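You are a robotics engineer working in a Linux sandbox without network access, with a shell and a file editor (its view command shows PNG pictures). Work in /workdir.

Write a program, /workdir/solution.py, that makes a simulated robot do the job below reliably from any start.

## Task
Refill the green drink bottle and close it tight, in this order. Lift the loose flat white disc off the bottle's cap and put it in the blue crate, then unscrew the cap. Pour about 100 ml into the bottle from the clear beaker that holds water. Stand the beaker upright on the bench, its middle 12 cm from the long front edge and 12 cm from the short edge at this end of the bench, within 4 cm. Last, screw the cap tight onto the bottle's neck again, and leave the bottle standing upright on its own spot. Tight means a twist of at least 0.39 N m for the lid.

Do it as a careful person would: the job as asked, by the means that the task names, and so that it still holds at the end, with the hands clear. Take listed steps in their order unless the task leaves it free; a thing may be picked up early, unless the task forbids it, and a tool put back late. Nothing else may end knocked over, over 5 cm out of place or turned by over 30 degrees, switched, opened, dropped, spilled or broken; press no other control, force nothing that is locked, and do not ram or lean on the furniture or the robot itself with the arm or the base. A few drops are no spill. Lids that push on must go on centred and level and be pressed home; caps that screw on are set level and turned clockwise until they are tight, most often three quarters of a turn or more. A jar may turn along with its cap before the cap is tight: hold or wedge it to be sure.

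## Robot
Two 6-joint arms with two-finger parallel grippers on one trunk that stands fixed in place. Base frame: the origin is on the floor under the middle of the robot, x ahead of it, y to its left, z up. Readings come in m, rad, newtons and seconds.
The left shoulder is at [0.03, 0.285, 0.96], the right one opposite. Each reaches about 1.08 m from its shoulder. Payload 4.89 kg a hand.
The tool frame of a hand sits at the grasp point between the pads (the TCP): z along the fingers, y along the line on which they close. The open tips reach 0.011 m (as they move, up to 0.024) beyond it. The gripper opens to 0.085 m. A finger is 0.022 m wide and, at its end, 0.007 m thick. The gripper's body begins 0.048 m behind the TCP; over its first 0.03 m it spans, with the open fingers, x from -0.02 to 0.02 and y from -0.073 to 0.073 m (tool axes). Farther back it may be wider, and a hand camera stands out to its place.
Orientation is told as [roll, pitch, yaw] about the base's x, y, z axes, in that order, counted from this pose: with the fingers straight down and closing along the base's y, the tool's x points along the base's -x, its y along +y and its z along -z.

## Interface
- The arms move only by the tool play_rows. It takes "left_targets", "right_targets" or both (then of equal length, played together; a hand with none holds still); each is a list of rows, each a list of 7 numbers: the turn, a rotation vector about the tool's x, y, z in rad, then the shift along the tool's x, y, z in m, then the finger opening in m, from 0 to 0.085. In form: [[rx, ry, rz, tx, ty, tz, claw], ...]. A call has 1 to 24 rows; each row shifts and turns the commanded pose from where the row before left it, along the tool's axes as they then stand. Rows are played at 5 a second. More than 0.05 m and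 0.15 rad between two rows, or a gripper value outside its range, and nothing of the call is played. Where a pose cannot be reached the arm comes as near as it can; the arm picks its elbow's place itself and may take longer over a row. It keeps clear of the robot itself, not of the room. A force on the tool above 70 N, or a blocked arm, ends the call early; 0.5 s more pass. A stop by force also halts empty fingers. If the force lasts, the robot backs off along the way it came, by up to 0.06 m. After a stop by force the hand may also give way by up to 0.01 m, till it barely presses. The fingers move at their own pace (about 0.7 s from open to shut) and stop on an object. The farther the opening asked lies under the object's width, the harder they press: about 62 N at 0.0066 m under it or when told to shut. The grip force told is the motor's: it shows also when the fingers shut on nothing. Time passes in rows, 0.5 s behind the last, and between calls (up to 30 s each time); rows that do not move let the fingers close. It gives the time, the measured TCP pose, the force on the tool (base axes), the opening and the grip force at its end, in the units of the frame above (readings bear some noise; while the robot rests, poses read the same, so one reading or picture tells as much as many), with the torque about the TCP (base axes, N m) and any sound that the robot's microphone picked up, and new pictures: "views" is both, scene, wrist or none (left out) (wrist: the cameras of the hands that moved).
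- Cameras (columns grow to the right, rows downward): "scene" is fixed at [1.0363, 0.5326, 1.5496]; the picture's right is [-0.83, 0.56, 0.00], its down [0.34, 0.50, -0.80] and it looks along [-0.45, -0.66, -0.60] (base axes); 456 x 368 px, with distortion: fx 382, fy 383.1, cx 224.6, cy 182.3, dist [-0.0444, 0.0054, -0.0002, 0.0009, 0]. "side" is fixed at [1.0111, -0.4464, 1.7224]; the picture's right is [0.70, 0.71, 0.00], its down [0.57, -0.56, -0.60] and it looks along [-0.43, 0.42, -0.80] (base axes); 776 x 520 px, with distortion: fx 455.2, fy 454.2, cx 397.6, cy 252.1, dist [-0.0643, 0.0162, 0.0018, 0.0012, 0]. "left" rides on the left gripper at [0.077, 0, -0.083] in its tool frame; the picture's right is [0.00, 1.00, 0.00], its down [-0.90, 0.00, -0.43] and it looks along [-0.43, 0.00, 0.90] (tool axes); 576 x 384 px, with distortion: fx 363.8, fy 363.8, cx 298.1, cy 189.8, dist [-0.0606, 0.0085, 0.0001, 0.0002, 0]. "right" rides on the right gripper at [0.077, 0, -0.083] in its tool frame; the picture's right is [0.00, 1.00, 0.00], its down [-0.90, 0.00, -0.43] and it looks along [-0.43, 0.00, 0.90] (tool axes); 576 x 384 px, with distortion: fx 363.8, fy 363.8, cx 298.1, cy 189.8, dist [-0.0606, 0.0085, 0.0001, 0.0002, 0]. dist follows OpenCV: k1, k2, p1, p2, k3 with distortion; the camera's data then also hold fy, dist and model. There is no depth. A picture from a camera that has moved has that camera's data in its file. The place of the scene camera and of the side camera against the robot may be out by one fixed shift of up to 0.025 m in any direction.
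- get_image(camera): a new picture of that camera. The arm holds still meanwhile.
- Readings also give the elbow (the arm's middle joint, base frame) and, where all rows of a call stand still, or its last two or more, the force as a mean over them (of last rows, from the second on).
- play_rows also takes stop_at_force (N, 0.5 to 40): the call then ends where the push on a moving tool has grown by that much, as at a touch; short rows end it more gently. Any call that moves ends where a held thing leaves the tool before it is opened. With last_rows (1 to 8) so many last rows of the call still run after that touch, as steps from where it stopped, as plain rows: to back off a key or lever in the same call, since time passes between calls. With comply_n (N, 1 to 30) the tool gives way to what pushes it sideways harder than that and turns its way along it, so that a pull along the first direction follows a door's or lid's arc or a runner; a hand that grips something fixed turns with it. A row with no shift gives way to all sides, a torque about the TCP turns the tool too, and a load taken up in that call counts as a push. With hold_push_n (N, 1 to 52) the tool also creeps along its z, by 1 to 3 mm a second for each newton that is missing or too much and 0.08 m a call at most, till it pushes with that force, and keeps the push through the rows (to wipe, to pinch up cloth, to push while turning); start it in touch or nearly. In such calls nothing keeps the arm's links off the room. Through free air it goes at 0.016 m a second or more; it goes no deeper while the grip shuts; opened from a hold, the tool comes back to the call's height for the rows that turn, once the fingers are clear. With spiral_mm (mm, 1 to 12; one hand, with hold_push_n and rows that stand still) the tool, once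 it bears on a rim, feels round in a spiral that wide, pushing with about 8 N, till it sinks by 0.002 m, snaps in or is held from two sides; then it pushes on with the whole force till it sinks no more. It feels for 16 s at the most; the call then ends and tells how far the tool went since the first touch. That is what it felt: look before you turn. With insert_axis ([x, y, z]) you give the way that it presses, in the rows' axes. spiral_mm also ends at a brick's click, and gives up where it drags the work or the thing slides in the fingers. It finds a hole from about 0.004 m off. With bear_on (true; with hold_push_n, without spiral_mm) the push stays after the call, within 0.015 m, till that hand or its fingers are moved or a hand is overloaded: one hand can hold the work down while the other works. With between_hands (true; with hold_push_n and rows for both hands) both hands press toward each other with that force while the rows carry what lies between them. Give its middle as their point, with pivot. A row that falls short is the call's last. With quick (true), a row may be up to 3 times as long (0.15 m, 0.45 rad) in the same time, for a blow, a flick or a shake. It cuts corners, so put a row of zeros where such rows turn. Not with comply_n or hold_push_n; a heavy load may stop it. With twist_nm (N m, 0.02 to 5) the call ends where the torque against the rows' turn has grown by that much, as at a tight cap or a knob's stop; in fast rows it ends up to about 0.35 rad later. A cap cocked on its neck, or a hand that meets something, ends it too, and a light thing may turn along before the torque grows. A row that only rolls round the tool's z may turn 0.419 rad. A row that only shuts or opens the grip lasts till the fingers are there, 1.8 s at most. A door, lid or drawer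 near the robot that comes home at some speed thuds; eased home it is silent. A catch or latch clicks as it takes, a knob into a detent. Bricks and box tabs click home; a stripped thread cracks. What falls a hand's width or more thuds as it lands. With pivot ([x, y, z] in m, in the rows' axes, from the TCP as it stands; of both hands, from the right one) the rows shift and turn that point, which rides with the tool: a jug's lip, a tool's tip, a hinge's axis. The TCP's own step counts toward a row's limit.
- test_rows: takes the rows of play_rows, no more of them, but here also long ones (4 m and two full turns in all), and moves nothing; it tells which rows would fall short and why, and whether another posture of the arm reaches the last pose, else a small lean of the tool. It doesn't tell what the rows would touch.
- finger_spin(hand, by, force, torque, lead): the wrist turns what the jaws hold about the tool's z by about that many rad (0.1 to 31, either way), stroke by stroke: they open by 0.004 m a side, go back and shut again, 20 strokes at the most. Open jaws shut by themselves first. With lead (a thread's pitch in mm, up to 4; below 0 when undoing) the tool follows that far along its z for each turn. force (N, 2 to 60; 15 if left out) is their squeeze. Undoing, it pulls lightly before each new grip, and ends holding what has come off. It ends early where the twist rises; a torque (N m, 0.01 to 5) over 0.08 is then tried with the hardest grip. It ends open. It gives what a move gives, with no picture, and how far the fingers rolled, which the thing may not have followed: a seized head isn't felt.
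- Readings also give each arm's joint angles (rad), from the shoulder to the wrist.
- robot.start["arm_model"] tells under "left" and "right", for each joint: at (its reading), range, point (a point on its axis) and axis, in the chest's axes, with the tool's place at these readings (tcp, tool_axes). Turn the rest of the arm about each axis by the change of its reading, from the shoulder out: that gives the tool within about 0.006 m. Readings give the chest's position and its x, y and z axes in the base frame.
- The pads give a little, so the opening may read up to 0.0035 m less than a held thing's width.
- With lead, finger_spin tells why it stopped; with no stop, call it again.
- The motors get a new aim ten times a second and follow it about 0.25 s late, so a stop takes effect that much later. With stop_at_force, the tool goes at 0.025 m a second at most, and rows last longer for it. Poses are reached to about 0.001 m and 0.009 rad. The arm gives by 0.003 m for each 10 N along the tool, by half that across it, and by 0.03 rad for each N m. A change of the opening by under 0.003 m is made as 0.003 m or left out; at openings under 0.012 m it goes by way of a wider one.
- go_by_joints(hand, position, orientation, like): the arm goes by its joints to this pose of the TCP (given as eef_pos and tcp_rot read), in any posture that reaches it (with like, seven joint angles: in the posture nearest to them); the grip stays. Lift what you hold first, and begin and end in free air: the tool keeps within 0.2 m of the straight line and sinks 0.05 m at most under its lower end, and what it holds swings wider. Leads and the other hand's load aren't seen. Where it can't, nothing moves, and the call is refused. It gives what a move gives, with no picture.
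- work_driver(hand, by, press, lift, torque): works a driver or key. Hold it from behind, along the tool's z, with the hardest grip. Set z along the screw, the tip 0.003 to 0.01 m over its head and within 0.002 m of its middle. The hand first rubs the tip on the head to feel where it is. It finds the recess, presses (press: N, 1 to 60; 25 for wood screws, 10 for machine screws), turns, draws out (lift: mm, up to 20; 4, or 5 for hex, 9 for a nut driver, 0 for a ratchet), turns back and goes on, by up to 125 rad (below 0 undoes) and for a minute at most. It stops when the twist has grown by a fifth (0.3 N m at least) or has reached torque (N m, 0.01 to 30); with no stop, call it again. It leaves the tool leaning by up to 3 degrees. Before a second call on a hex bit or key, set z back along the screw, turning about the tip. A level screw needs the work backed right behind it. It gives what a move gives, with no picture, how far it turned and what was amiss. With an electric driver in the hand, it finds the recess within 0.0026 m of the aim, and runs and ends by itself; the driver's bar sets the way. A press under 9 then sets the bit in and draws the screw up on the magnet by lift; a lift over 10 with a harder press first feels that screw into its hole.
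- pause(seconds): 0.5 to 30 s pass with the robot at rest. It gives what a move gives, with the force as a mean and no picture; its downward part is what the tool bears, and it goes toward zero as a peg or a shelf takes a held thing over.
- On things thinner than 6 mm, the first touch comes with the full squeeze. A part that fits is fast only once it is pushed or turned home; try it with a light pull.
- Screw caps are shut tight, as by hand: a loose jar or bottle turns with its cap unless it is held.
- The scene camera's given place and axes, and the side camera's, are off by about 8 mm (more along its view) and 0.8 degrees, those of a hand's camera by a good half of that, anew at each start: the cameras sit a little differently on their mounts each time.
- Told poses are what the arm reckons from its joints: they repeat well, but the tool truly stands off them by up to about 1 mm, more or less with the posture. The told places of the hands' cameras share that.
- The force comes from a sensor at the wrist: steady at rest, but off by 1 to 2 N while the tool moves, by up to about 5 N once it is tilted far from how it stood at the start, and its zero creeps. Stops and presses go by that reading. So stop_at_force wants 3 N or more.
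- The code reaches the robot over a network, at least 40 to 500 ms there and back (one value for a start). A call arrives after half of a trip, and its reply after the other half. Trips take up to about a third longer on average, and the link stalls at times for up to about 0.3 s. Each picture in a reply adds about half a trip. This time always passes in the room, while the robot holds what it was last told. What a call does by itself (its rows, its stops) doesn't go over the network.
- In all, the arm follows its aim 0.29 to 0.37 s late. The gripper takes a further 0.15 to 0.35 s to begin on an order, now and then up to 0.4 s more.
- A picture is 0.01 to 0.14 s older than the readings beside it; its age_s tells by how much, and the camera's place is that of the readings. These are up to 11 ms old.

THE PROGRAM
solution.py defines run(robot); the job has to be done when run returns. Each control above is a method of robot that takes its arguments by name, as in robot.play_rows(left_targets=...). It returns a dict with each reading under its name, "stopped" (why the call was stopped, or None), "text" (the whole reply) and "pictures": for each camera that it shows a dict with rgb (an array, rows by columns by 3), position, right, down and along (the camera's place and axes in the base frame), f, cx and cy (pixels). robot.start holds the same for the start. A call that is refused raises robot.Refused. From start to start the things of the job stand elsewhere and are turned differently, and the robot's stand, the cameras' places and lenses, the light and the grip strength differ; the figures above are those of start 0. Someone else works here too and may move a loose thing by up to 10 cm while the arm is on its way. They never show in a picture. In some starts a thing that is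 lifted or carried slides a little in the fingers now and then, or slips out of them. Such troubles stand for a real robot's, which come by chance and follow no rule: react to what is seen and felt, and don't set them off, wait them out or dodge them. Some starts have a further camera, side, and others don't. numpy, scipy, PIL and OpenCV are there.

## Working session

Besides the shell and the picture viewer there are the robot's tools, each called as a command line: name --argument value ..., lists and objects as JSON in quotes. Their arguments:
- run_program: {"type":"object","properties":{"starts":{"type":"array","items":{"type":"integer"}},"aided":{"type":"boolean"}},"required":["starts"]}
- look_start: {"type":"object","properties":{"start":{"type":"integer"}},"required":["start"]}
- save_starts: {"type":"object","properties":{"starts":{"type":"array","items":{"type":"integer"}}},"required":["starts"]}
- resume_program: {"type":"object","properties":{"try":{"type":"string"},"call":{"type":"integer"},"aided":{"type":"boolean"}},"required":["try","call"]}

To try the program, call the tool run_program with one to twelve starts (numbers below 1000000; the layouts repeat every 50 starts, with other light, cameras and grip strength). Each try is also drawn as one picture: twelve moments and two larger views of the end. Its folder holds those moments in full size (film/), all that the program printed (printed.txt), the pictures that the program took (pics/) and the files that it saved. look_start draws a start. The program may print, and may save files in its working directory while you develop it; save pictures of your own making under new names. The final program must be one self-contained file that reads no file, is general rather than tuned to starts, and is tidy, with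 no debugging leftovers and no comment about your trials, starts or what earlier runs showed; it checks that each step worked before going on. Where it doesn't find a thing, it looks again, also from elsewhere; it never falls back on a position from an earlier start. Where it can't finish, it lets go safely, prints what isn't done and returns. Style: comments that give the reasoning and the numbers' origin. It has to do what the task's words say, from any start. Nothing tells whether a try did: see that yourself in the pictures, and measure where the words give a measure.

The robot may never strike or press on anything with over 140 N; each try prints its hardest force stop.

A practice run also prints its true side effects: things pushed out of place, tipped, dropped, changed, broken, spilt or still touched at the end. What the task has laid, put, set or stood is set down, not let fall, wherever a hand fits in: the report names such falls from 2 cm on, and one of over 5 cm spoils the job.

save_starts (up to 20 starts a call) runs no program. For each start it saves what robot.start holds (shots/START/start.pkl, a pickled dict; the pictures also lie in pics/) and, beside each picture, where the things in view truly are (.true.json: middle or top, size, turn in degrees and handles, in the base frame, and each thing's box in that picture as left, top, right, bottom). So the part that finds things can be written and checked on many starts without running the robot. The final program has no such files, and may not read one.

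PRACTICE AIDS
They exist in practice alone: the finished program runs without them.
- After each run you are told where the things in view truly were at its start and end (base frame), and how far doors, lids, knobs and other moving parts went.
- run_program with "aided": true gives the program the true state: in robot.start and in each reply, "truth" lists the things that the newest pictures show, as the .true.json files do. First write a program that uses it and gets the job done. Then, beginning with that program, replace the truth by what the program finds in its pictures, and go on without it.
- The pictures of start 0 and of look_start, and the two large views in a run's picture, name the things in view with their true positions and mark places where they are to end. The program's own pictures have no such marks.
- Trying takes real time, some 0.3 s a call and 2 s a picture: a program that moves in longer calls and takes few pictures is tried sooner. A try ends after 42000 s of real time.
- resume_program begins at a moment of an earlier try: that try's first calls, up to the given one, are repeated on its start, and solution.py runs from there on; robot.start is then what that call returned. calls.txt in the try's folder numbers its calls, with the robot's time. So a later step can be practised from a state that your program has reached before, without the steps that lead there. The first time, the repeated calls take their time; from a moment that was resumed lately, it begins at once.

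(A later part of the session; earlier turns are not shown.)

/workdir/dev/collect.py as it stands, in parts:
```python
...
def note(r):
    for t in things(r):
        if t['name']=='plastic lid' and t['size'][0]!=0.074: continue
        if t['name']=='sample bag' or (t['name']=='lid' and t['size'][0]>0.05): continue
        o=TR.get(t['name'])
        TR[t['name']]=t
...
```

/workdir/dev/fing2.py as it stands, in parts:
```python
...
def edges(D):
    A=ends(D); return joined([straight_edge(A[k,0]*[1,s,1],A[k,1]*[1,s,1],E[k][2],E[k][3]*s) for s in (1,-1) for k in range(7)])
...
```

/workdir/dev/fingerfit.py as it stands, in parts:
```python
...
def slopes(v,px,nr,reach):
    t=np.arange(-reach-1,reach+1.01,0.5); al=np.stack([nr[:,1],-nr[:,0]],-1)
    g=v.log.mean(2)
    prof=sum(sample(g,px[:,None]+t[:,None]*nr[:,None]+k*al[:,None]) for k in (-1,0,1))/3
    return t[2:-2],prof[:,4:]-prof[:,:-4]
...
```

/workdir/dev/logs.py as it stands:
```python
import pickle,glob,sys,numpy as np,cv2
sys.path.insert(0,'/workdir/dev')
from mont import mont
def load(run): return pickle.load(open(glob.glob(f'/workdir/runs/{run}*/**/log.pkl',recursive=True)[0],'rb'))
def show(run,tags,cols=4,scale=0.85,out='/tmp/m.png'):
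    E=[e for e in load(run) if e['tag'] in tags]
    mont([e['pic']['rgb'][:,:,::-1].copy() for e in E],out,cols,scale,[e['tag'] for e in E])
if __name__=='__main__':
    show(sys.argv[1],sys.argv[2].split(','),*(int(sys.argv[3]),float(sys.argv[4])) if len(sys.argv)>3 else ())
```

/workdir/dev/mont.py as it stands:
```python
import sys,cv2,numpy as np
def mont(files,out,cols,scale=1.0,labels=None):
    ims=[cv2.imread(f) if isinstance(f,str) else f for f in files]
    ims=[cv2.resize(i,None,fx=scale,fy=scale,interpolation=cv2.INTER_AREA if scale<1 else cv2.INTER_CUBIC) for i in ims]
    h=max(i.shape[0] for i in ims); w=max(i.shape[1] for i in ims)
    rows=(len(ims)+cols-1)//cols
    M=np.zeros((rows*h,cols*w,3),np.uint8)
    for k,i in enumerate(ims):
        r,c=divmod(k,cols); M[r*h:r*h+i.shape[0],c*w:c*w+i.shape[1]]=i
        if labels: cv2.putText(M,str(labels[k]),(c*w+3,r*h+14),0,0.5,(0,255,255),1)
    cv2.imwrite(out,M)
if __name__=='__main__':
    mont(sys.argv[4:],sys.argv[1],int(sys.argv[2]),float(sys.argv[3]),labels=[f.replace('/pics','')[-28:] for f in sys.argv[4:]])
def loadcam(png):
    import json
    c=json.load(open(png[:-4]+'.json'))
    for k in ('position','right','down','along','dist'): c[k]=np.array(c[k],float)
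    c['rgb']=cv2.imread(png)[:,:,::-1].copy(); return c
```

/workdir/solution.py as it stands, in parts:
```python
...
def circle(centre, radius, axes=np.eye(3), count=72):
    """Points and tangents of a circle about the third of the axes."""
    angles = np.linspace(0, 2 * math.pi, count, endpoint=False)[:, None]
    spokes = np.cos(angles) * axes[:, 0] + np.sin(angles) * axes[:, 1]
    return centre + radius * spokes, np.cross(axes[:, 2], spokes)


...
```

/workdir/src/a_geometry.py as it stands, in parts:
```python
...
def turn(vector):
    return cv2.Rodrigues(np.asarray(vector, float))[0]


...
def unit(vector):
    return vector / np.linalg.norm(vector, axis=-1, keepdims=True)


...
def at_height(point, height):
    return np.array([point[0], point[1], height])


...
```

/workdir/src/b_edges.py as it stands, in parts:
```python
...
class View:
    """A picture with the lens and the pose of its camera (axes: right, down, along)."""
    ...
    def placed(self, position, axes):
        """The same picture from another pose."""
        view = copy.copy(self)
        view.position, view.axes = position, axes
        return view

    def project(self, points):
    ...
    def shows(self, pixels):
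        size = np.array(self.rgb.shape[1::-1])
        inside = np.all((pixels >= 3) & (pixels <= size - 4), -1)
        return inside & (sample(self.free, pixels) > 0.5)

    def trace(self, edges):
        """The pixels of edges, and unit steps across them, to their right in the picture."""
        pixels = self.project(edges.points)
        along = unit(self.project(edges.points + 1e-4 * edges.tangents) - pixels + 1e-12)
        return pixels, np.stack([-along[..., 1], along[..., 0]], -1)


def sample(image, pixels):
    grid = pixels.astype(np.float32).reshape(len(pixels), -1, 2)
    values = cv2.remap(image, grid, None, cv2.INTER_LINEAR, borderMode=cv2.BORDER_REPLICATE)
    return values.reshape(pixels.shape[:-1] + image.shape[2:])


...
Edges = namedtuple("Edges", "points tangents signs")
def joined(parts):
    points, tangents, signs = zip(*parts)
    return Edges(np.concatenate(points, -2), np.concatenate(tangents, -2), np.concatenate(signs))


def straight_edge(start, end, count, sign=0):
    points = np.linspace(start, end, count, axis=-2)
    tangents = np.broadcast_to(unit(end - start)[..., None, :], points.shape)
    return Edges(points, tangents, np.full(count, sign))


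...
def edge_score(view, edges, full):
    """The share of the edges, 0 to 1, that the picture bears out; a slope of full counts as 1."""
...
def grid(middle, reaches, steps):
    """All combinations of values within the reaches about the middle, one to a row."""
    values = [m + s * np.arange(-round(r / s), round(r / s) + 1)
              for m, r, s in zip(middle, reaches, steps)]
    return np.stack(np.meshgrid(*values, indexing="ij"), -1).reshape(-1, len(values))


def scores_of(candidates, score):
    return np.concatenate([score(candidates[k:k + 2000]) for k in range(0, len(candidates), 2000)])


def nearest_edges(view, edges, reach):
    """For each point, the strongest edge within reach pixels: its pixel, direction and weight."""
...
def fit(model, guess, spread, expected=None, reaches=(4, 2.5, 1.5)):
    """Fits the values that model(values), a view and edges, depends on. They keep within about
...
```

```bash
cd /workdir && cat >> src/b_edges.py <<'E'


# A round thing is told by rings about its axis and by the outlines of its walls. A ring's arc
# is counted in degrees from the side that faces the camera. Sign 1: brighter outside.
Ring = namedtuple("Ring", "height radius start end count sign", defaults=(0, 360, 48, 0))
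Wall = namedtuple("Wall", "low low_radius high high_radius count sign", defaults=(12, 0))


def round_edges(shape, origin, axis, eye):
    """The edges of a round thing as seen from eye; origin and axis may hold many poses."""
    origin, axis = (a[..., None, :] for a in np.broadcast_arrays(origin, axis))
    eye_height = ((eye - origin) * axis).sum(-1, keepdims=True)
    towards = eye - origin - eye_height * axis + 1e-9
    eye_distance = np.linalg.norm(towards, axis=-1, keepdims=True)
    front = towards / eye_distance
    side = np.cross(axis, front)
    parts = []
    for part in shape:
        if isinstance(part, Ring):
            angles = np.radians(np.linspace(part.start, part.end, part.count, False))[:, None]
            spokes = np.cos(angles) * front + np.sin(angles) * side
            parts.append(Edges(origin + part.height * axis + part.radius * spokes,
                               np.cross(axis, spokes), np.full(part.count, part.sign)))
            continue
        # The outline is where the line of sight grazes the wall.
        flare = (part.high_radius - part.low_radius) / (part.high - part.low)
        cos = np.clip((part.low_radius + flare * (eye_height - part.low)) / eye_distance, -1, 1)
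        for way in (1, -1):
            spoke = cos * front + way * np.sqrt(1 - cos ** 2) * side
            ends = [(origin + height * axis + radius * spoke)[..., 0, :] for height, radius
                    in ((part.low, part.low_radius), (part.high, part.high_radius))]
            parts.append(straight_edge(*ends[::way], part.count, part.sign))
    return joined(parts)
E
cat > src/c_camera.py <<'E'


# ---------------------------------------------------------------------------------------------
# Hand cameras. A camera sits some millimetres off its told place, more than a cap on a neck
# allows. It always sees its own fingers, though, so its true place is taken from them.
# ---------------------------------------------------------------------------------------------

CAMERA_AT = np.array([0.0769, 0, -0.0835])  # as told, in the tool frame
CAMERA_AXES = turn(Y * -math.asin(0.4302)) @ np.column_stack([Y, -X, Z])
CAMERA_SPREAD = [0.004] * 3 + [0.005] * 3  # m and rad, by the robot's description
# Edges of the fully open finger on the +y side (mm, tool frame): from, to, points, sign.
FINGER_EDGES = [((11.4, 45.1, 7.3), (11.4, 48.6, 7.3), 6, -1),
                ((11.8, 48.7, 6.8), (11.8, 48.7, -0.2), 8, -1),
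                ((-6.0, 42.8, 11.0), (7.0, 42.8, 11.0), 10, -1),
                ((-9.9, 42.3, -17.0), (-9.9, 42.3, 2.8), 14, -1),
                ((11.9, 48.8, -4.0), (11.9, 48.8, -24.4), 10, 1),
                ((12.0, 43.8, -24.4), (12.0, 43.8, 4.8), 14, 1),
                ((11.6, 48.6, -26.9), (11.6, 45.1, -26.9), 6, 1)]


def find_mount(picture):
    """The camera's true place and axes in the tool frame, from a picture of the open fingers."""
    told = View(picture, CAMERA_AT, CAMERA_AXES)
    fingers = joined([straight_edge(np.multiply(start, scale), np.multiply(end, scale), count,
                                    sign * way)
                      for way in (1, -1) for scale in [np.array([1, way, 1]) / 1000]
                      for start, end, count, sign in FINGER_EDGES])
    shifts = grid([0, 0, 0], [0.012, 0.012, 0.015], [0.0008, 0.0008, 0.002]) @ CAMERA_AXES.T
    scores = scores_of(shifts, lambda some: edge_score(
        told, fingers._replace(points=fingers.points - some[:, None]), full=0.1))

    def mount(error):
        return CAMERA_AT + error[:3], turn(error[3:]) @ CAMERA_AXES

    error, found = fit(lambda error: (told.placed(*mount(error)), fingers),
                       np.r_[shifts[scores.argmax()], 0, 0, 0], CAMERA_SPREAD, np.zeros(6))
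    return mount(error) if found > 0.7 else None


def hand_view(picture, mount, gap):
    """A hand camera's picture as a view in the base frame; in_tool is the same in the tool frame."""
    view = View(picture, *mount)
    tip = 0.024 - 0.013 * (gap / 0.085) ** 2  # the tips swing forward as they close
    inner = gap / 2 - 0.001
    for way in (1, -1):
        pad = [(x, y, z) for x in (-0.012, 0.013) for y in (inner, inner + 0.009)
               for z in (tip + 0.001, tip - 0.04)]
        links = [(x, y, z) for x in (-0.012, 0.016) for y, z in (
            (inner + 0.004, tip - 0.022), (inner + 0.03, tip - 0.04), (0.075, -0.05),
            (0.012 + 0.3 * inner, -0.05), (inner, tip - 0.04))]
        for part in (pad, links):
            corners = view.project(np.array(part) * [1, way, 1]).astype(np.int32)
            cv2.fillConvexPoly(view.free, cv2.convexHull(corners), 0)
    told_axes = np.column_stack([picture["right"], picture["down"], picture["along"]])
    axes = Rotation.from_matrix(told_axes @ CAMERA_AXES.T).as_matrix()
    tcp = np.array(picture["position"]) - axes @ CAMERA_AT
    in_base = view.placed(tcp + axes @ mount[0], axes @ mount[1])
    in_base.in_tool = view
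    return in_base
E
cat > dev/v.py <<'E'
import sys,pickle,glob,os,time; sys.path.insert(0,'/workdir/dev')
for f in sorted(glob.glob('/workdir/src/[a-d]_*.py')): exec(compile(open(f).read(),f,'exec'))
from mont import mont
from logs import load
np.set_printoptions(precision=2,suppress=True,linewidth=200)
RUNS=['017_start19','017_start33','017_start44']+[f'018_start{k}' for k in (0,1,2,3,4,5,6,7,8,9,10,12)]
def loadrun(r):
    return pickle.load(open(glob.glob(f'/workdir/runs/{r}/**/log.pkl',recursive=True)[0],'rb'))
_C={}
def run_data(r):
    if r not in _C:
        L=loadrun(r); f=f'/tmp/mount_{r}.pkl'
        if not os.path.exists(f): pickle.dump({e['cam']:find_mount(e['pic']) for e in L if e['tag']=='start' and e['cam'] in('left','right')},open(f,'wb'))
        _C[r]=L,pickle.load(open(f,'rb'))
    return _C[r]
SIZES={'plastic lid':0.074,'lid':0.038}
def tr(e,name):
    for t in e['truth']:
        if t['name']==name and abs(t['size'][0]-SIZES.get(name,t['size'][0]))<0.002: return t
def views(tags,cam=None,runs=None):
    for r in runs or RUNS:
        L,M=run_data(r)
        for e in L:
            if e['tag'] in tags.split(',') and e['cam'] in M and cam in (None,e['cam']):
                e['run']=r; yield e,hand_view(e['pic'],M[e['cam']],e['gap'])
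def draw(v,edges=None,scale=2,crop=True,gamma=0.7,pad=25,rgb=None):
    im=cv2.resize((255*(np.clip(v.rgb,0,255)[:,:,::-1]/255.)**gamma).astype(np.uint8),None,fx=scale,fy=scale,interpolation=cv2.INTER_CUBIC)
    if edges is None: return im
    px=v.project(edges.points)
    for uv,ok in zip(px,v.shows(px)): cv2.circle(im,tuple(((uv+.5)*scale).astype(int)),1,(0,0,255) if ok else (255,0,0),-1)
    if crop:
        a=np.maximum((px.min(0)-pad)*scale,0).astype(int); b=((px.max(0)+pad)*scale).astype(int); im=im[a[1]:b[1],a[0]:b[0]]
    return im
def ringmap(items,h0,h1,r1,px=0.00025,r0=0.0):
    H=np.arange(h1,h0,-px); Rr=np.arange(r0,r1,px); out=np.zeros((len(H),len(Rr),3))
    for v,o,ax in items:
        for c,arcs in enumerate([[(-40,40)],[(60,120),(-120,-60)],[(140,220)]]):
            e=round_edges([Ring(0,1,a,b,12//len(arcs)) for a,b in arcs],o,ax,v.position); sp=e.points-o
            P=o+H[:,None,None,None]*ax+Rr[None,:,None,None]*sp
            p,n=v.trace(Edges(P,e.tangents,None)); p=p.reshape(len(H),-1,2); n=n.reshape(len(H),-1,2)
            s=sum(sample(v.slopes[k],p)*n[...,k,None] for k in (0,1))
            s=np.clip(np.sqrt((s**2).mean(-1))/0.06,0,1)*v.shows(p); out[:,:,c]+=s.reshape(len(H),len(Rr),-1).mean(-1)
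    im=(255*np.clip(out/len(items),0,1)**1.5).astype(np.uint8)[:,:,::-1].copy(); im=cv2.resize(im,None,fx=2,fy=2)
    for h in np.arange(math.ceil(h0*100)/100,h1,0.01):
        y=int((h1-h)/px*2); im[y,::4]=255; cv2.putText(im,f'{h*1000:.0f}',(0,y-2),0,0.35,(255,255,255))
    for r in np.arange(0.01,r1,0.01): im[::4,max(0,int((r-r0)/px*2))]=255
    return im
E
cat > /tmp/t.py <<'E'
exec(open('/workdir/dev/v.py').read())
t=time.time()
for r in RUNS: M=run_data(r)[1]; assert all(m is not None for m in M.values())
print(time.time()-t)
L=[]
for tag in ('disc near','cap near','cap up','beaker lifted'):
    e,v=next(views(tag,runs=['018_start5'])); im=draw(v,scale=1); im[cv2.Canny((v.free*255).astype(np.uint8),1,1)>0]=(0,0,255); L.append(im)
mont(L,'/tmp/a.png',4,0.8)
def items(tags,name,z,cam=None): return [(v,at_height(tr(e,name)['centre'],z),Z) for e,v in views(tags,cam) if tr(e,name) and tr(e,name)['tilt']<1]
L=[ringmap(items('disc far,disc near','plastic lid',1.019),-0.025,0.01,0.045),ringmap(items('cap near,cap laid','lid',0.78),-0.005,0.03,0.03),
   ringmap([(v,np.array(tr(e,'lid')['centre']),Z) for e,v in views('cap on bottle') if tr(e,'lid')['tilt']<2],-0.015,0.02,0.03),
   ringmap([(v,np.array(tr(e,'lid')['centre']),Z) for e,v in views('cap regripped,cap up,cap over mouth') if tr(e,'lid')['tilt']<2],-0.015,0.02,0.03)]
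mont(L,'/tmp/b.png',4,1.3)
mont(['/tmp/a.png','/tmp/b.png'],'/tmp/m.png',1)
E
python3 /tmp/t.py
```

```text
18.364174127578735
```

View /tmp/m.png

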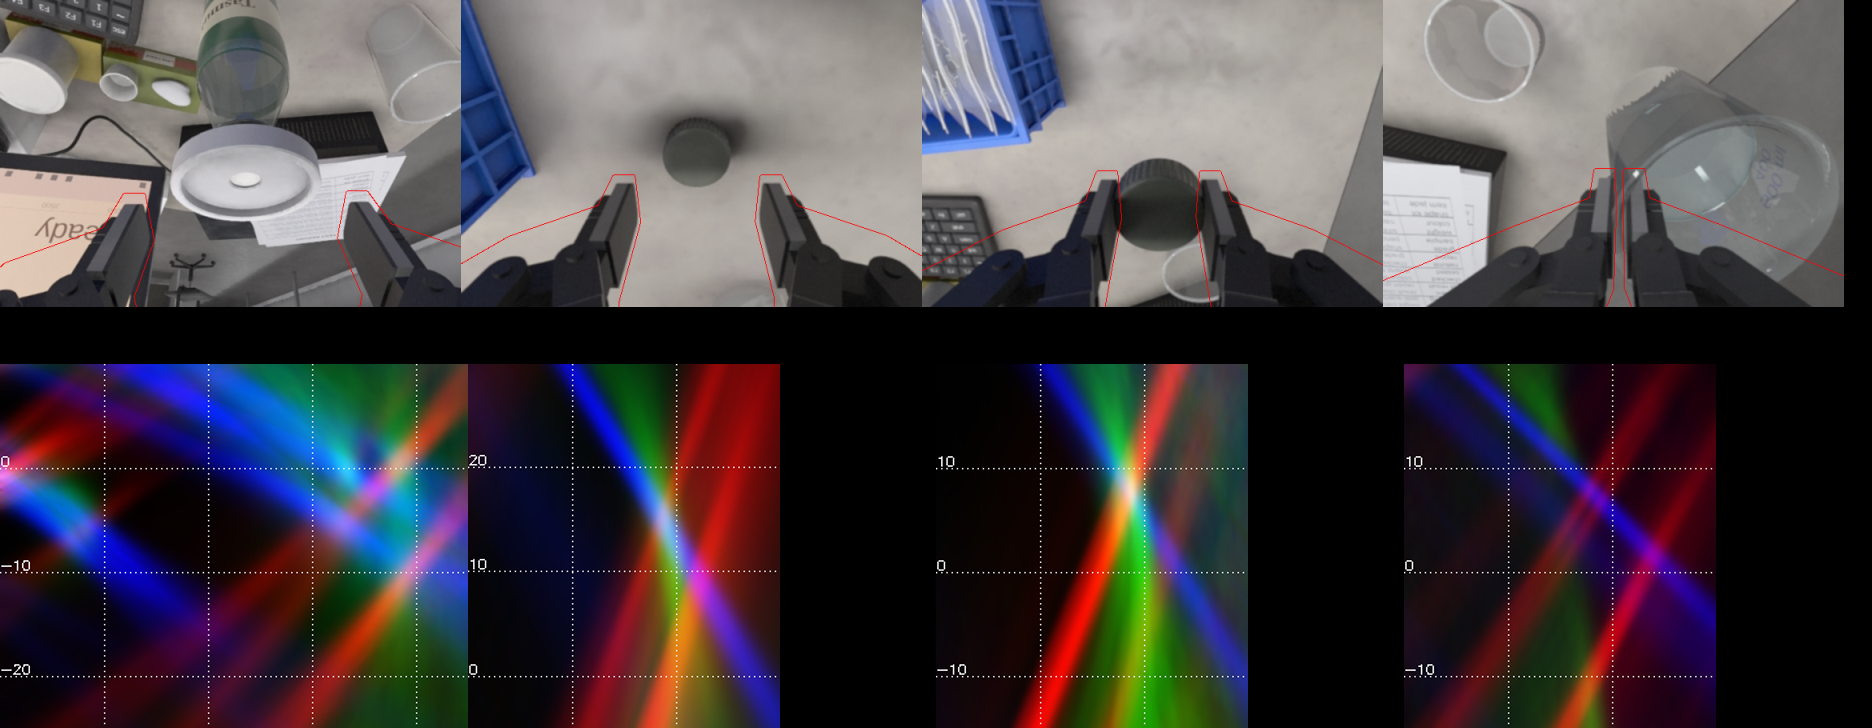

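```bash
cd /workdir && sed -i 's/(inner + 0.03, tip - 0.04), (0.075, -0.05)/(inner + 0.018, tip - 0.04), (inner + 0.04, -0.05)/' src/c_camera.py && cat > /tmp/t.py <<'E'
exec(open('/workdir/dev/v.py').read())
e,v=next(views('bottle open')); print(tr(e,'drink bottle'))
def items(tags,name,dz,cam=None): return [(v,np.array(tr(e,name)['centre'])-dz*Z,Z) for e,v in views(tags,cam) if tr(e,name) and tr(e,name)['tilt']<1]
L=[]
for a in [('bottle far,bottle near','drink bottle',0.1125,None,0.235,0.04),('bottle gripped','drink bottle',0.1125,None,0.235,0.04),('bottle open,bottle parked,bottle back','drink bottle',0.1125,None,0.235,0.04),('mouth','drink bottle',0.1125,None,0.235,0.04),
   ('beaker top','beaker',0.061,None,0.135,0.055),('beaker near','beaker',0.061,None,0.135,0.055),('beaker gripped,beaker lifted,beaker over goal','beaker',0.061,None,0.135,0.055)]:
    it=items(*a[:4]); print(a[0],len(it))
    L.append(ringmap(it,-0.003,a[4],a[5],px=0.0004 if a[1]!='beaker' else 0.00025,r0=0.01 if a[1]!='beaker' else 0.025))
mont(L,'/tmp/m.png',7,1.1)
E
python3 /tmp/t.py
```

```text
{'name': 'drink bottle', 'centre': [0.58, 0.1, 1.037], 'size': [0.064, 0.064, 0.225], 'yaw': -38.0, 'tilt': 1, 'foot_top_z': [0.924, 1.15]}
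bottle far,bottle near 30
bottle gripped 15
bottle open,bottle parked,bottle back 26
mouth 11
beaker top 16
beaker near 16
beaker gripped,beaker lifted,beaker over goal 38
```

View /tmp/m.png

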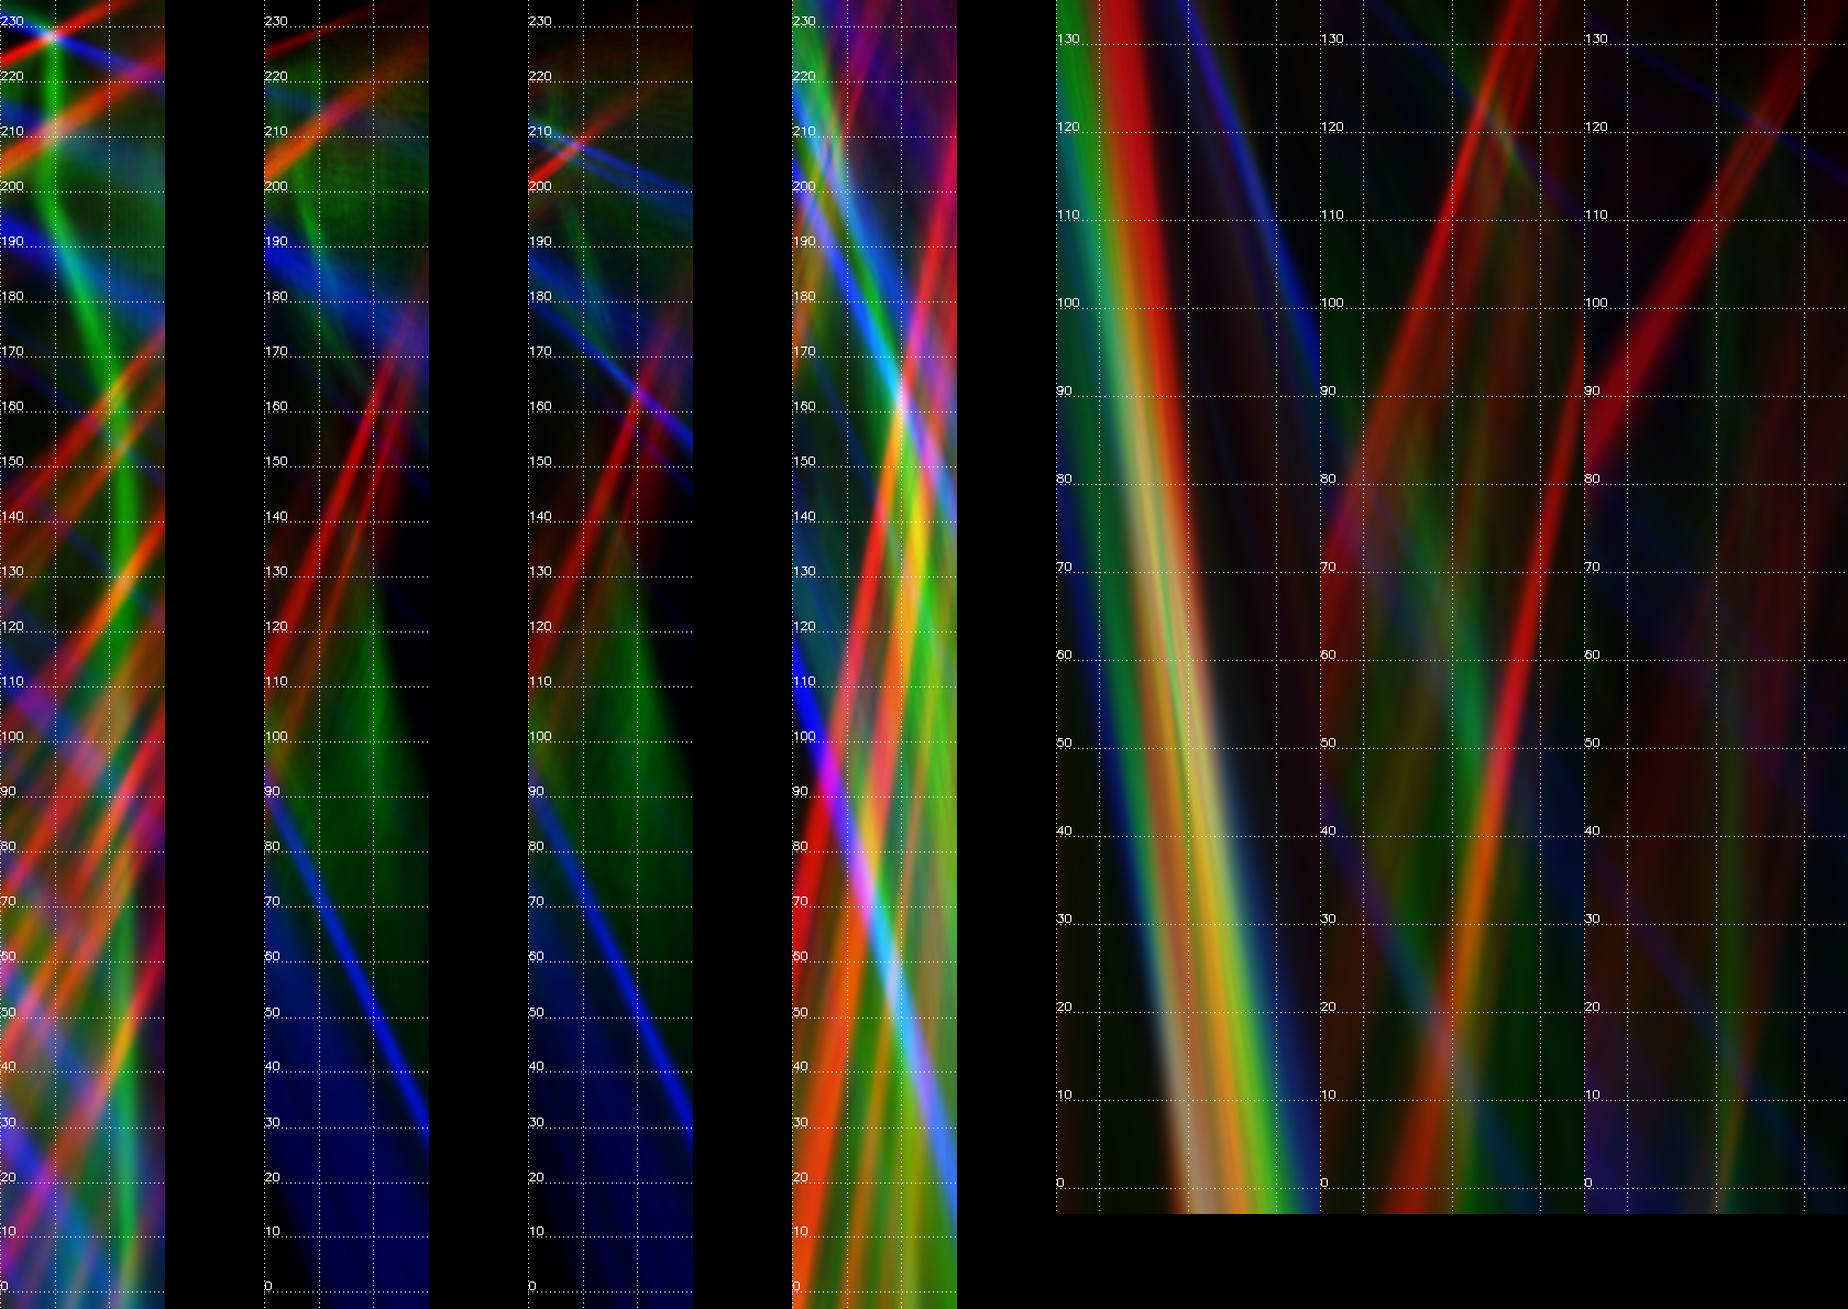

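```bash
cd /workdir && cat >> src/b_edges.py <<'E'


# Where a round thing is: the middle of its foot, its axis, and the share of its edges found.
Place = namedtuple("Place", "foot axis found", defaults=(Z, 0))


def find_round(view, shape, origin, reaches, steps, spread, axes=np.eye(3), level=0, full=0.04):
    """Looks for a round thing whose axis runs near the third of the axes and passes origin, level
    above its foot. Reaches, steps and spread hold five values each: the shifts along the axes,
    and the leans towards the first two. The best few places of the search are fitted."""
    def posed(values):
        axis = unit(axes[:, 2] + values[..., 3:] @ axes[:, :2].T)
        return origin + values[..., :3] @ axes.T - level * axis, axis

    def edges(values):
        return round_edges(shape, *posed(values), view.position)

    candidates = grid(np.zeros(5), reaches, steps)
    scores = scores_of(candidates, lambda some: edge_score(view, edges(some), full))
    fits = []
    for _ in range(3):
        guess = candidates[scores.argmax()]
        scores[np.all(np.abs(candidates - guess) < 2.5 * np.array(steps), 1)] = -1
        values, found = fit(lambda values: (view, edges(values)), guess, spread)
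        fits.append((edge_score(view, edges(values[None]), full)[0], Place(*posed(values), found)))
    return max(fits, key=lambda entry: entry[0])[1]
E
cat >> dev/v.py <<'E'
def tune(shape,items,spread,rounds=4,prior=0.001,verbose=True):
    """items: (view, foot, axis); refines ring sizes with poses held near the truth"""
    shape=list(shape); Q=[np.zeros(5) for _ in items]; S0=list(shape)
    def frame(ax):
        a=unit(np.cross(ax,[.3,.5,.1])); return np.column_stack([a,np.cross(ax,a),ax])
    def ed(sh,it,q):
        v,o,ax=it[:3]; F=frame(ax); lv=it[3] if len(it)>3 else 0; a=unit(ax+F[:,:2]@q[3:]); return round_edges(sh,o+lv*ax+F@q[:3]-lv*a,a,v.position)
    def upd(p,d): return p._replace(height=p.height+d[0],radius=p.radius+d[1]) if isinstance(p,Ring) else p._replace(low_radius=p.low_radius+d[0],high_radius=p.high_radius+d[1])
    D=np.zeros((len(shape),2))
    for rd in range(rounds):
        Q=[fit(lambda q:(it[0],ed(shape,it,q)),q,spread,np.zeros(5),(4,2.5) if rd==0 else (2,))[0] for it,q in zip(items,Q)]
        M=[nearest_edges(it[0],ed(shape,it,q),4 if rd==0 else 2) for it,q in zip(items,Q)]
        Qc=np.array(Q)-np.median(Q,0); k=0; rep=[]
        for j,p in enumerate(S0):
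            n=p.count*(1 if isinstance(p,Ring) else 2); sl=slice(k,k+n); k+=n
            def r(d,QQ=Qc): return np.array([((it[0].project(ed([upd(p,d)],it,q).points)-m[0][sl])*m[1][sl]).sum(1) for it,q,m in zip(items,QQ,M)])
            W=np.array([m[2][sl] for m in M]); sh=np.array([it[0].shows(m[0][sl]) for it,m in zip(items,M)])
            if rd<rounds-1: D[j]=least_squares(lambda d:np.r_[(r(d)*W).ravel()/.4/math.sqrt(len(items)),d/prior],D[j],loss='soft_l1',x_scale=1e-3).x; shape[j]=upd(p,D[j])
            else:
                R=r(D[j],Q); hit=(abs(R)<1)&(W>.2); per=hit.sum(1)/np.maximum(sh.sum(1),1)
                print('  ',type(p).__name__,np.round([x*1000 for x in shape[j][:2 if isinstance(p,Ring) else 4]],1),shape[j][2 if isinstance(p,Ring) else 4:],'shown %.2f hit %.2f (min %.2f) w %.2f'%(sh.mean(),hit.sum()/max(sh.sum(),1),per.min(),W.sum()/max(sh.sum(),1)),''.join(str(min(9,int(10*x))) for x in hit.mean(0)))
        if rd<rounds-1: Q=list(Qc)
    print('  pose sd',np.std(Q,0)*1000,'max',np.abs(Q).max(0)*1000)
    return [draw(it[0],ed(shape,it,q)) for it,q in zip(items,Q)]
def items(tags,name,dz,cam=None,level=0,maxtilt=1): return [(v,np.array(tr(e,name)['centre'])-dz*Z,Z,level) for e,v in views(tags,cam) if tr(e,name) and tr(e,name)['tilt']<maxtilt]
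E
cat > /tmp/t.py <<'E'
exec(open('/workdir/dev/v.py').read())
L=[]
print('bottle open'); sp=[.0005]*3+[.005]*2
L+=tune([Ring(.2065,.0192,-75,75,20,1),Ring(.2088,.0192,105,255,20,1),Ring(.2088,.0168,-70,70,20,-1),Ring(.2065,.0168,110,250,20,-1),Ring(.163,.030,-75,75,24,-1),Ring(.163,.030,100,260,30,1),Ring(.153,.032,-60,60,20),Ring(.045,.032,150,210,12,-1),Wall(.165,.0295,.195,.0195)],items('bottle open,bottle parked,bottle back','drink bottle',.1125,level=.15),sp)[:2]
print('beaker in hand')
L+=tune([Ring(.121,.046,0,360,72),Ring(.122,.0435,0,360,72),Ring(.0,.039,-70,70,20),Wall(.008,.0418,.11,.042,20)],items('beaker gripped,beaker lifted,beaker over goal','beaker',.061,level=.11),sp)[:7:2]
mont(L,'/tmp/m.png',3,1)
E
python3 /tmp/t.py
```

```text
bottle open
   Ring [206.2  19.3] (-75, 75, 20, 1) shown 1.00 hit 0.18 (min 0.05) w 0.25 00003111212111123132
   Ring [208.7  18.7] (105, 255, 20, 1) shown 1.00 hit 0.36 (min 0.05) w 0.57 21221245554668630000
   Ring [208.   16.8] (-70, 70, 20, -1) shown 1.00 hit 0.54 (min 0.00) w 0.70 22354555556668656655
   Ring [207.7  15. ] (110, 250, 20, -1) shown 1.00 hit 0.54 (min 0.00) w 0.71 12334455765556676666
   Ring [161.3  29.4] (-75, 75, 24, -1) shown 0.55 hit 0.49 (min 0.00) w 0.65 000001445556565323300000
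   Ring [166.5  27.1] (100, 260, 30, 1) shown 0.99 hit 0.72 (min 0.23) w 0.87 234555667889887778787888887765
   Ring [152.6  31.7] (-60, 60, 20, 0) shown 0.66 hit 0.50 (min 0.00) w 0.75 00141456655553312110
   Ring [45.6 32.5] (150, 210, 12, -1) shown 1.00 hit 0.85 (min 0.42) w 0.95 778999999876
   Wall [165.   29.2 195.   19.3] (12, 0) shown 0.75 hit 0.23 (min 0.00) w 0.34 001114233333011022110000
  pose sd [0.29 0.61 0.58 8.49 7.55] max [ 0.79  1.47  1.31 21.35 25.39]
beaker in hand
   Ring [120.6  45.7] (0, 360, 72, 0) shown 0.52 hit 0.76 (min 0.41) w 0.88 888600351000001365000000000000000000138899898875542223421567666657777888
   Ring [121.9  43.8] (0, 360, 72, 0) shown 0.58 hit 0.56 (min 0.32) w 0.74 545400025422333220000000000000000000128899998876431000014455445556434555
   Ring [ 3.6 40.3] (-70, 70, 20, 0) shown 1.00 hit 0.62 (min 0.20) w 0.79 59867655453334566799
   Wall [  8.   40.6 110.   42.8] (20, 0) shown 0.79 hit 0.83 (min 0.59) w 0.94 9999999999400000001265656666789999988887
  pose sd [0.36 0.39 0.37 6.15 6.9 ] max [ 0.84  1.2   0.94 14.05 16.13]
```

View /tmp/m.png

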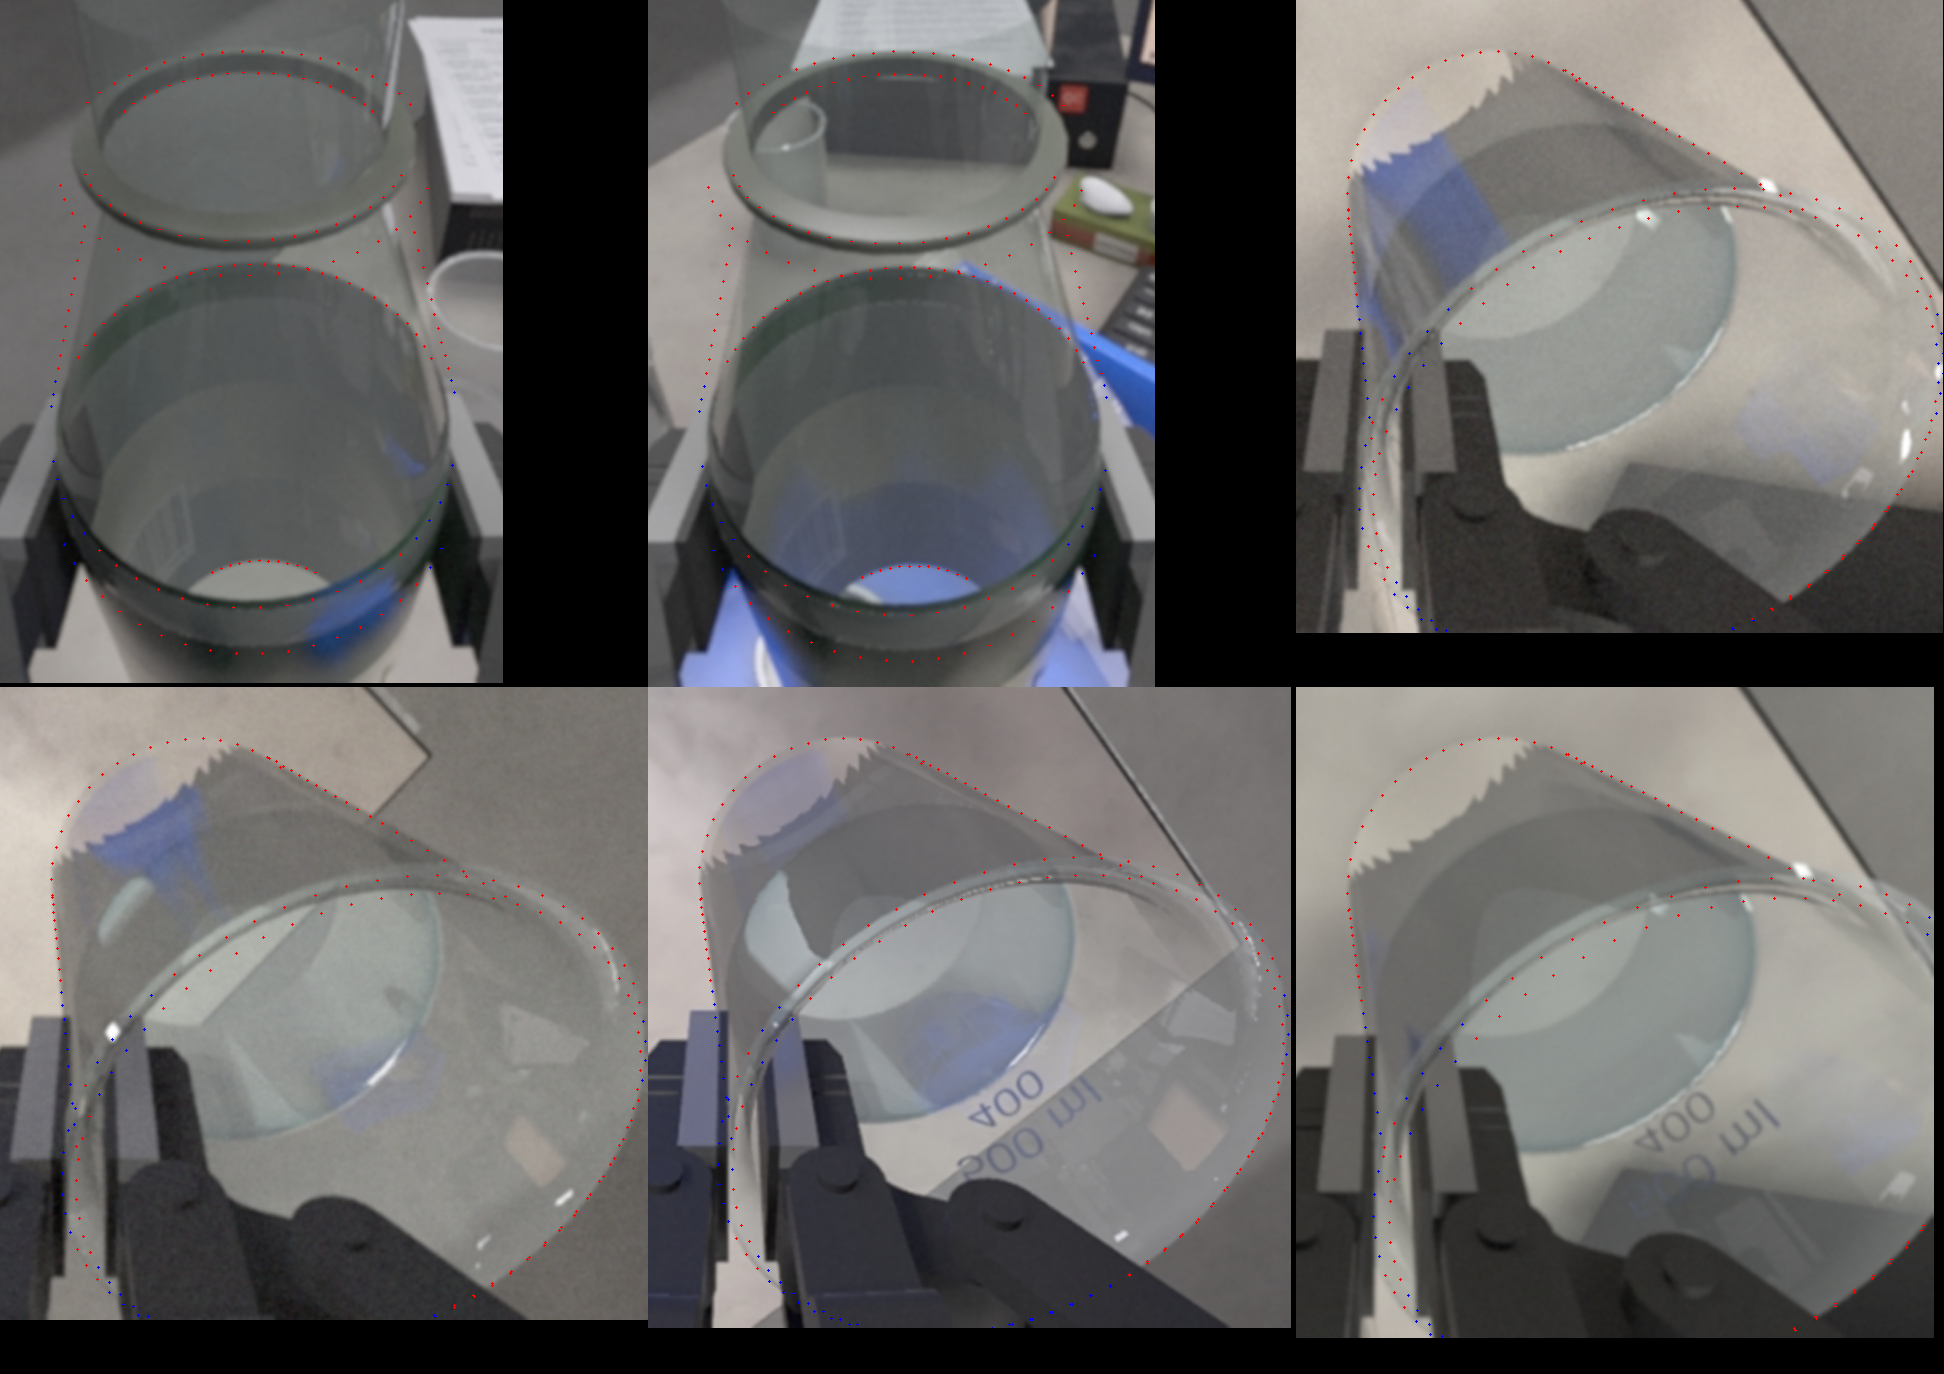

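```bash
cd /workdir && cat > /tmp/t.py <<'E'
exec(open('/workdir/dev/v.py').read())
L=[]
print('bottle open'); sp=[.0005]*3+[.005]*2
L+=tune([Ring(.2072,.0206,-80,80,20,1),Ring(.2080,.0206,80,280,24,1),Ring(.2088,.0168,-80,80,20,0),Ring(.2083,.0168,100,260,20,0),Ring(.2066,.0168,120,240,16,-1),Ring(.1645,.030,-50,50,16,-1),Ring(.1645,.030,80,280,30,1),Ring(.1545,.032,-40,40,12),Ring(.045,.0325,150,210,12,-1)],items('bottle open,bottle parked,bottle back','drink bottle',.1125,level=.15),sp,rounds=6,prior=.003)[:2]
print('bottle capped')
L+=tune([Ring(.2072,.0206,-70,70,20,1),Ring(.212,.0192,-70,70,20,0),Wall(.213,.0192,.224,.0190,8),Ring(.1645,.030,-50,50,16,-1),Ring(.1645,.030,80,280,30,1),Ring(.045,.0325,150,210,12,-1)],items('bottle gripped,bottle lifted','drink bottle',.1125,level=.15),sp,rounds=5,prior=.003)[:1]
print('bottle standing')
L+=tune([Ring(.2278,.0186,0,360,36),Wall(.213,.0192,.226,.0192,4),Ring(.2072,.0206,-70,70,12,1),Wall(.168,.029,.196,.0195,8),Wall(.05,.032,.15,.032,16,1),Ring(.1645,.030,-70,70,12,-1),Ring(.1645,.030,110,250,12,1),Ring(.128,.032,-65,65,12,1),Ring(.09,.032,-65,65,12,-1),Ring(.045,.032,-65,65,12,1)],items('bottle far,bottle near','drink bottle',.1125,level=.15),sp,rounds=5,prior=.002)[:3]
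mont(L,'/tmp/m.png',6,0.9)
E
python3 /tmp/t.py
```

```text
bottle open
   Ring [207.4  20.9] (-80, 80, 20, 1) shown 1.00 hit 0.14 (min 0.00) w 0.21 00000221020120121121
   Ring [208.   20.3] (80, 280, 24, 1) shown 1.00 hit 0.27 (min 0.04) w 0.44 121111134156666511001000
   Ring [208.3  17.1] (-80, 80, 20, 0) shown 1.00 hit 0.63 (min 0.20) w 0.81 15445667778877665566
   Ring [208.9  16.1] (100, 260, 20, 0) shown 1.00 hit 0.40 (min 0.20) w 0.60 23355212233566643354
   Ring [207.2  15.8] (120, 240, 16, -1) shown 1.00 hit 0.48 (min 0.00) w 0.65 1113556645556566
   Ring [161.3  28.9] (-50, 50, 16, -1) shown 0.88 hit 0.63 (min 0.07) w 0.82 0577778766753331
   Ring [165.6  28. ] (80, 280, 30, 1) shown 0.82 hit 0.59 (min 0.19) w 0.79 000032423468867667988866534300
   Ring [153.5  31.6] (-40, 40, 12, 0) shown 0.82 hit 0.58 (min 0.00) w 0.84 324665666332
   Ring [47.8 31.4] (150, 210, 12, -1) shown 1.00 hit 0.90 (min 0.67) w 0.97 689999999986
  pose sd [0.55 0.71 0.46 5.38 7.67] max [ 1.61  1.61  0.97 13.4  25.35]
bottle capped
   Ring [207.3  21.1] (-70, 70, 20, 1) shown 1.00 hit 0.23 (min 0.05) w 0.30 12211421223340101112
   Ring [211.7  19.2] (-70, 70, 20, 0) shown 1.00 hit 0.42 (min 0.15) w 0.69 21344443565554442442
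   Wall [213.   19.1 224.   19.2] (8, 0) shown 0.95 hit 0.74 (min 0.25) w 0.82 4788877666678764
   Ring [159.4  28.6] (-50, 50, 16, -1) shown 0.93 hit 0.76 (min 0.07) w 0.88 0678788877777776
   Ring [164.4  29.3] (80, 280, 30, 1) shown 0.81 hit 0.37 (min 0.08) w 0.59 000122233323355544344323453100
   Ring [50.4 30. ] (150, 210, 12, -1) shown 1.00 hit 0.94 (min 0.25) w 0.97 799999999999
  pose sd [0.61 0.83 0.78 5.84 6.16] max [ 1.35  2.4   2.01 16.05 15.01]
bottle standing
   Ring [228.6  18.8] (0, 360, 36, 0) shown 0.99 hit 0.92 (min 0.22) w 0.98 999999819999999999999999999992999999
   Wall [213.   18.8 226.   19.1] (4, 0) shown 1.00 hit 0.97 (min 0.12) w 0.98 99999999
   Ring [210.8  23.1] (-70, 70, 12, 1) shown 1.00 hit 0.40 (min 0.17) w 0.46 142149665024
   Wall [168.   28.5 196.   18.7] (8, 0) shown 1.00 hit 0.95 (min 0.69) w 0.99 8999999999999996
   Wall [ 50.   32.  150.   32.1] (16, 1) shown 1.00 hit 0.74 (min 0.50) w 0.84 99798007400999979999909974599999
   Ring [163.7  30. ] (-70, 70, 12, -1) shown 1.00 hit 0.80 (min 0.50) w 0.82 049999999992
   Ring [163.   29.5] (110, 250, 12, 1) shown 1.00 hit 0.80 (min 0.33) w 0.72 474689999997
   Ring [129.4  32.6] (-65, 65, 12, 1) shown 1.00 hit 1.00 (min 1.00) w 1.00 999999999999
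   Ring [90.5 32.3] (-65, 65, 12, -1) shown 1.00 hit 0.96 (min 0.92) w 0.94 599999999999
   Ring [47.9 33. ] (-65, 65, 12, 1) shown 1.00 hit 0.89 (min 0.75) w 1.00 759999999994
  pose sd [0.79 1.01 0.49 2.15 1.9 ] max [1.91 2.14 1.16 9.15 4.03]
```

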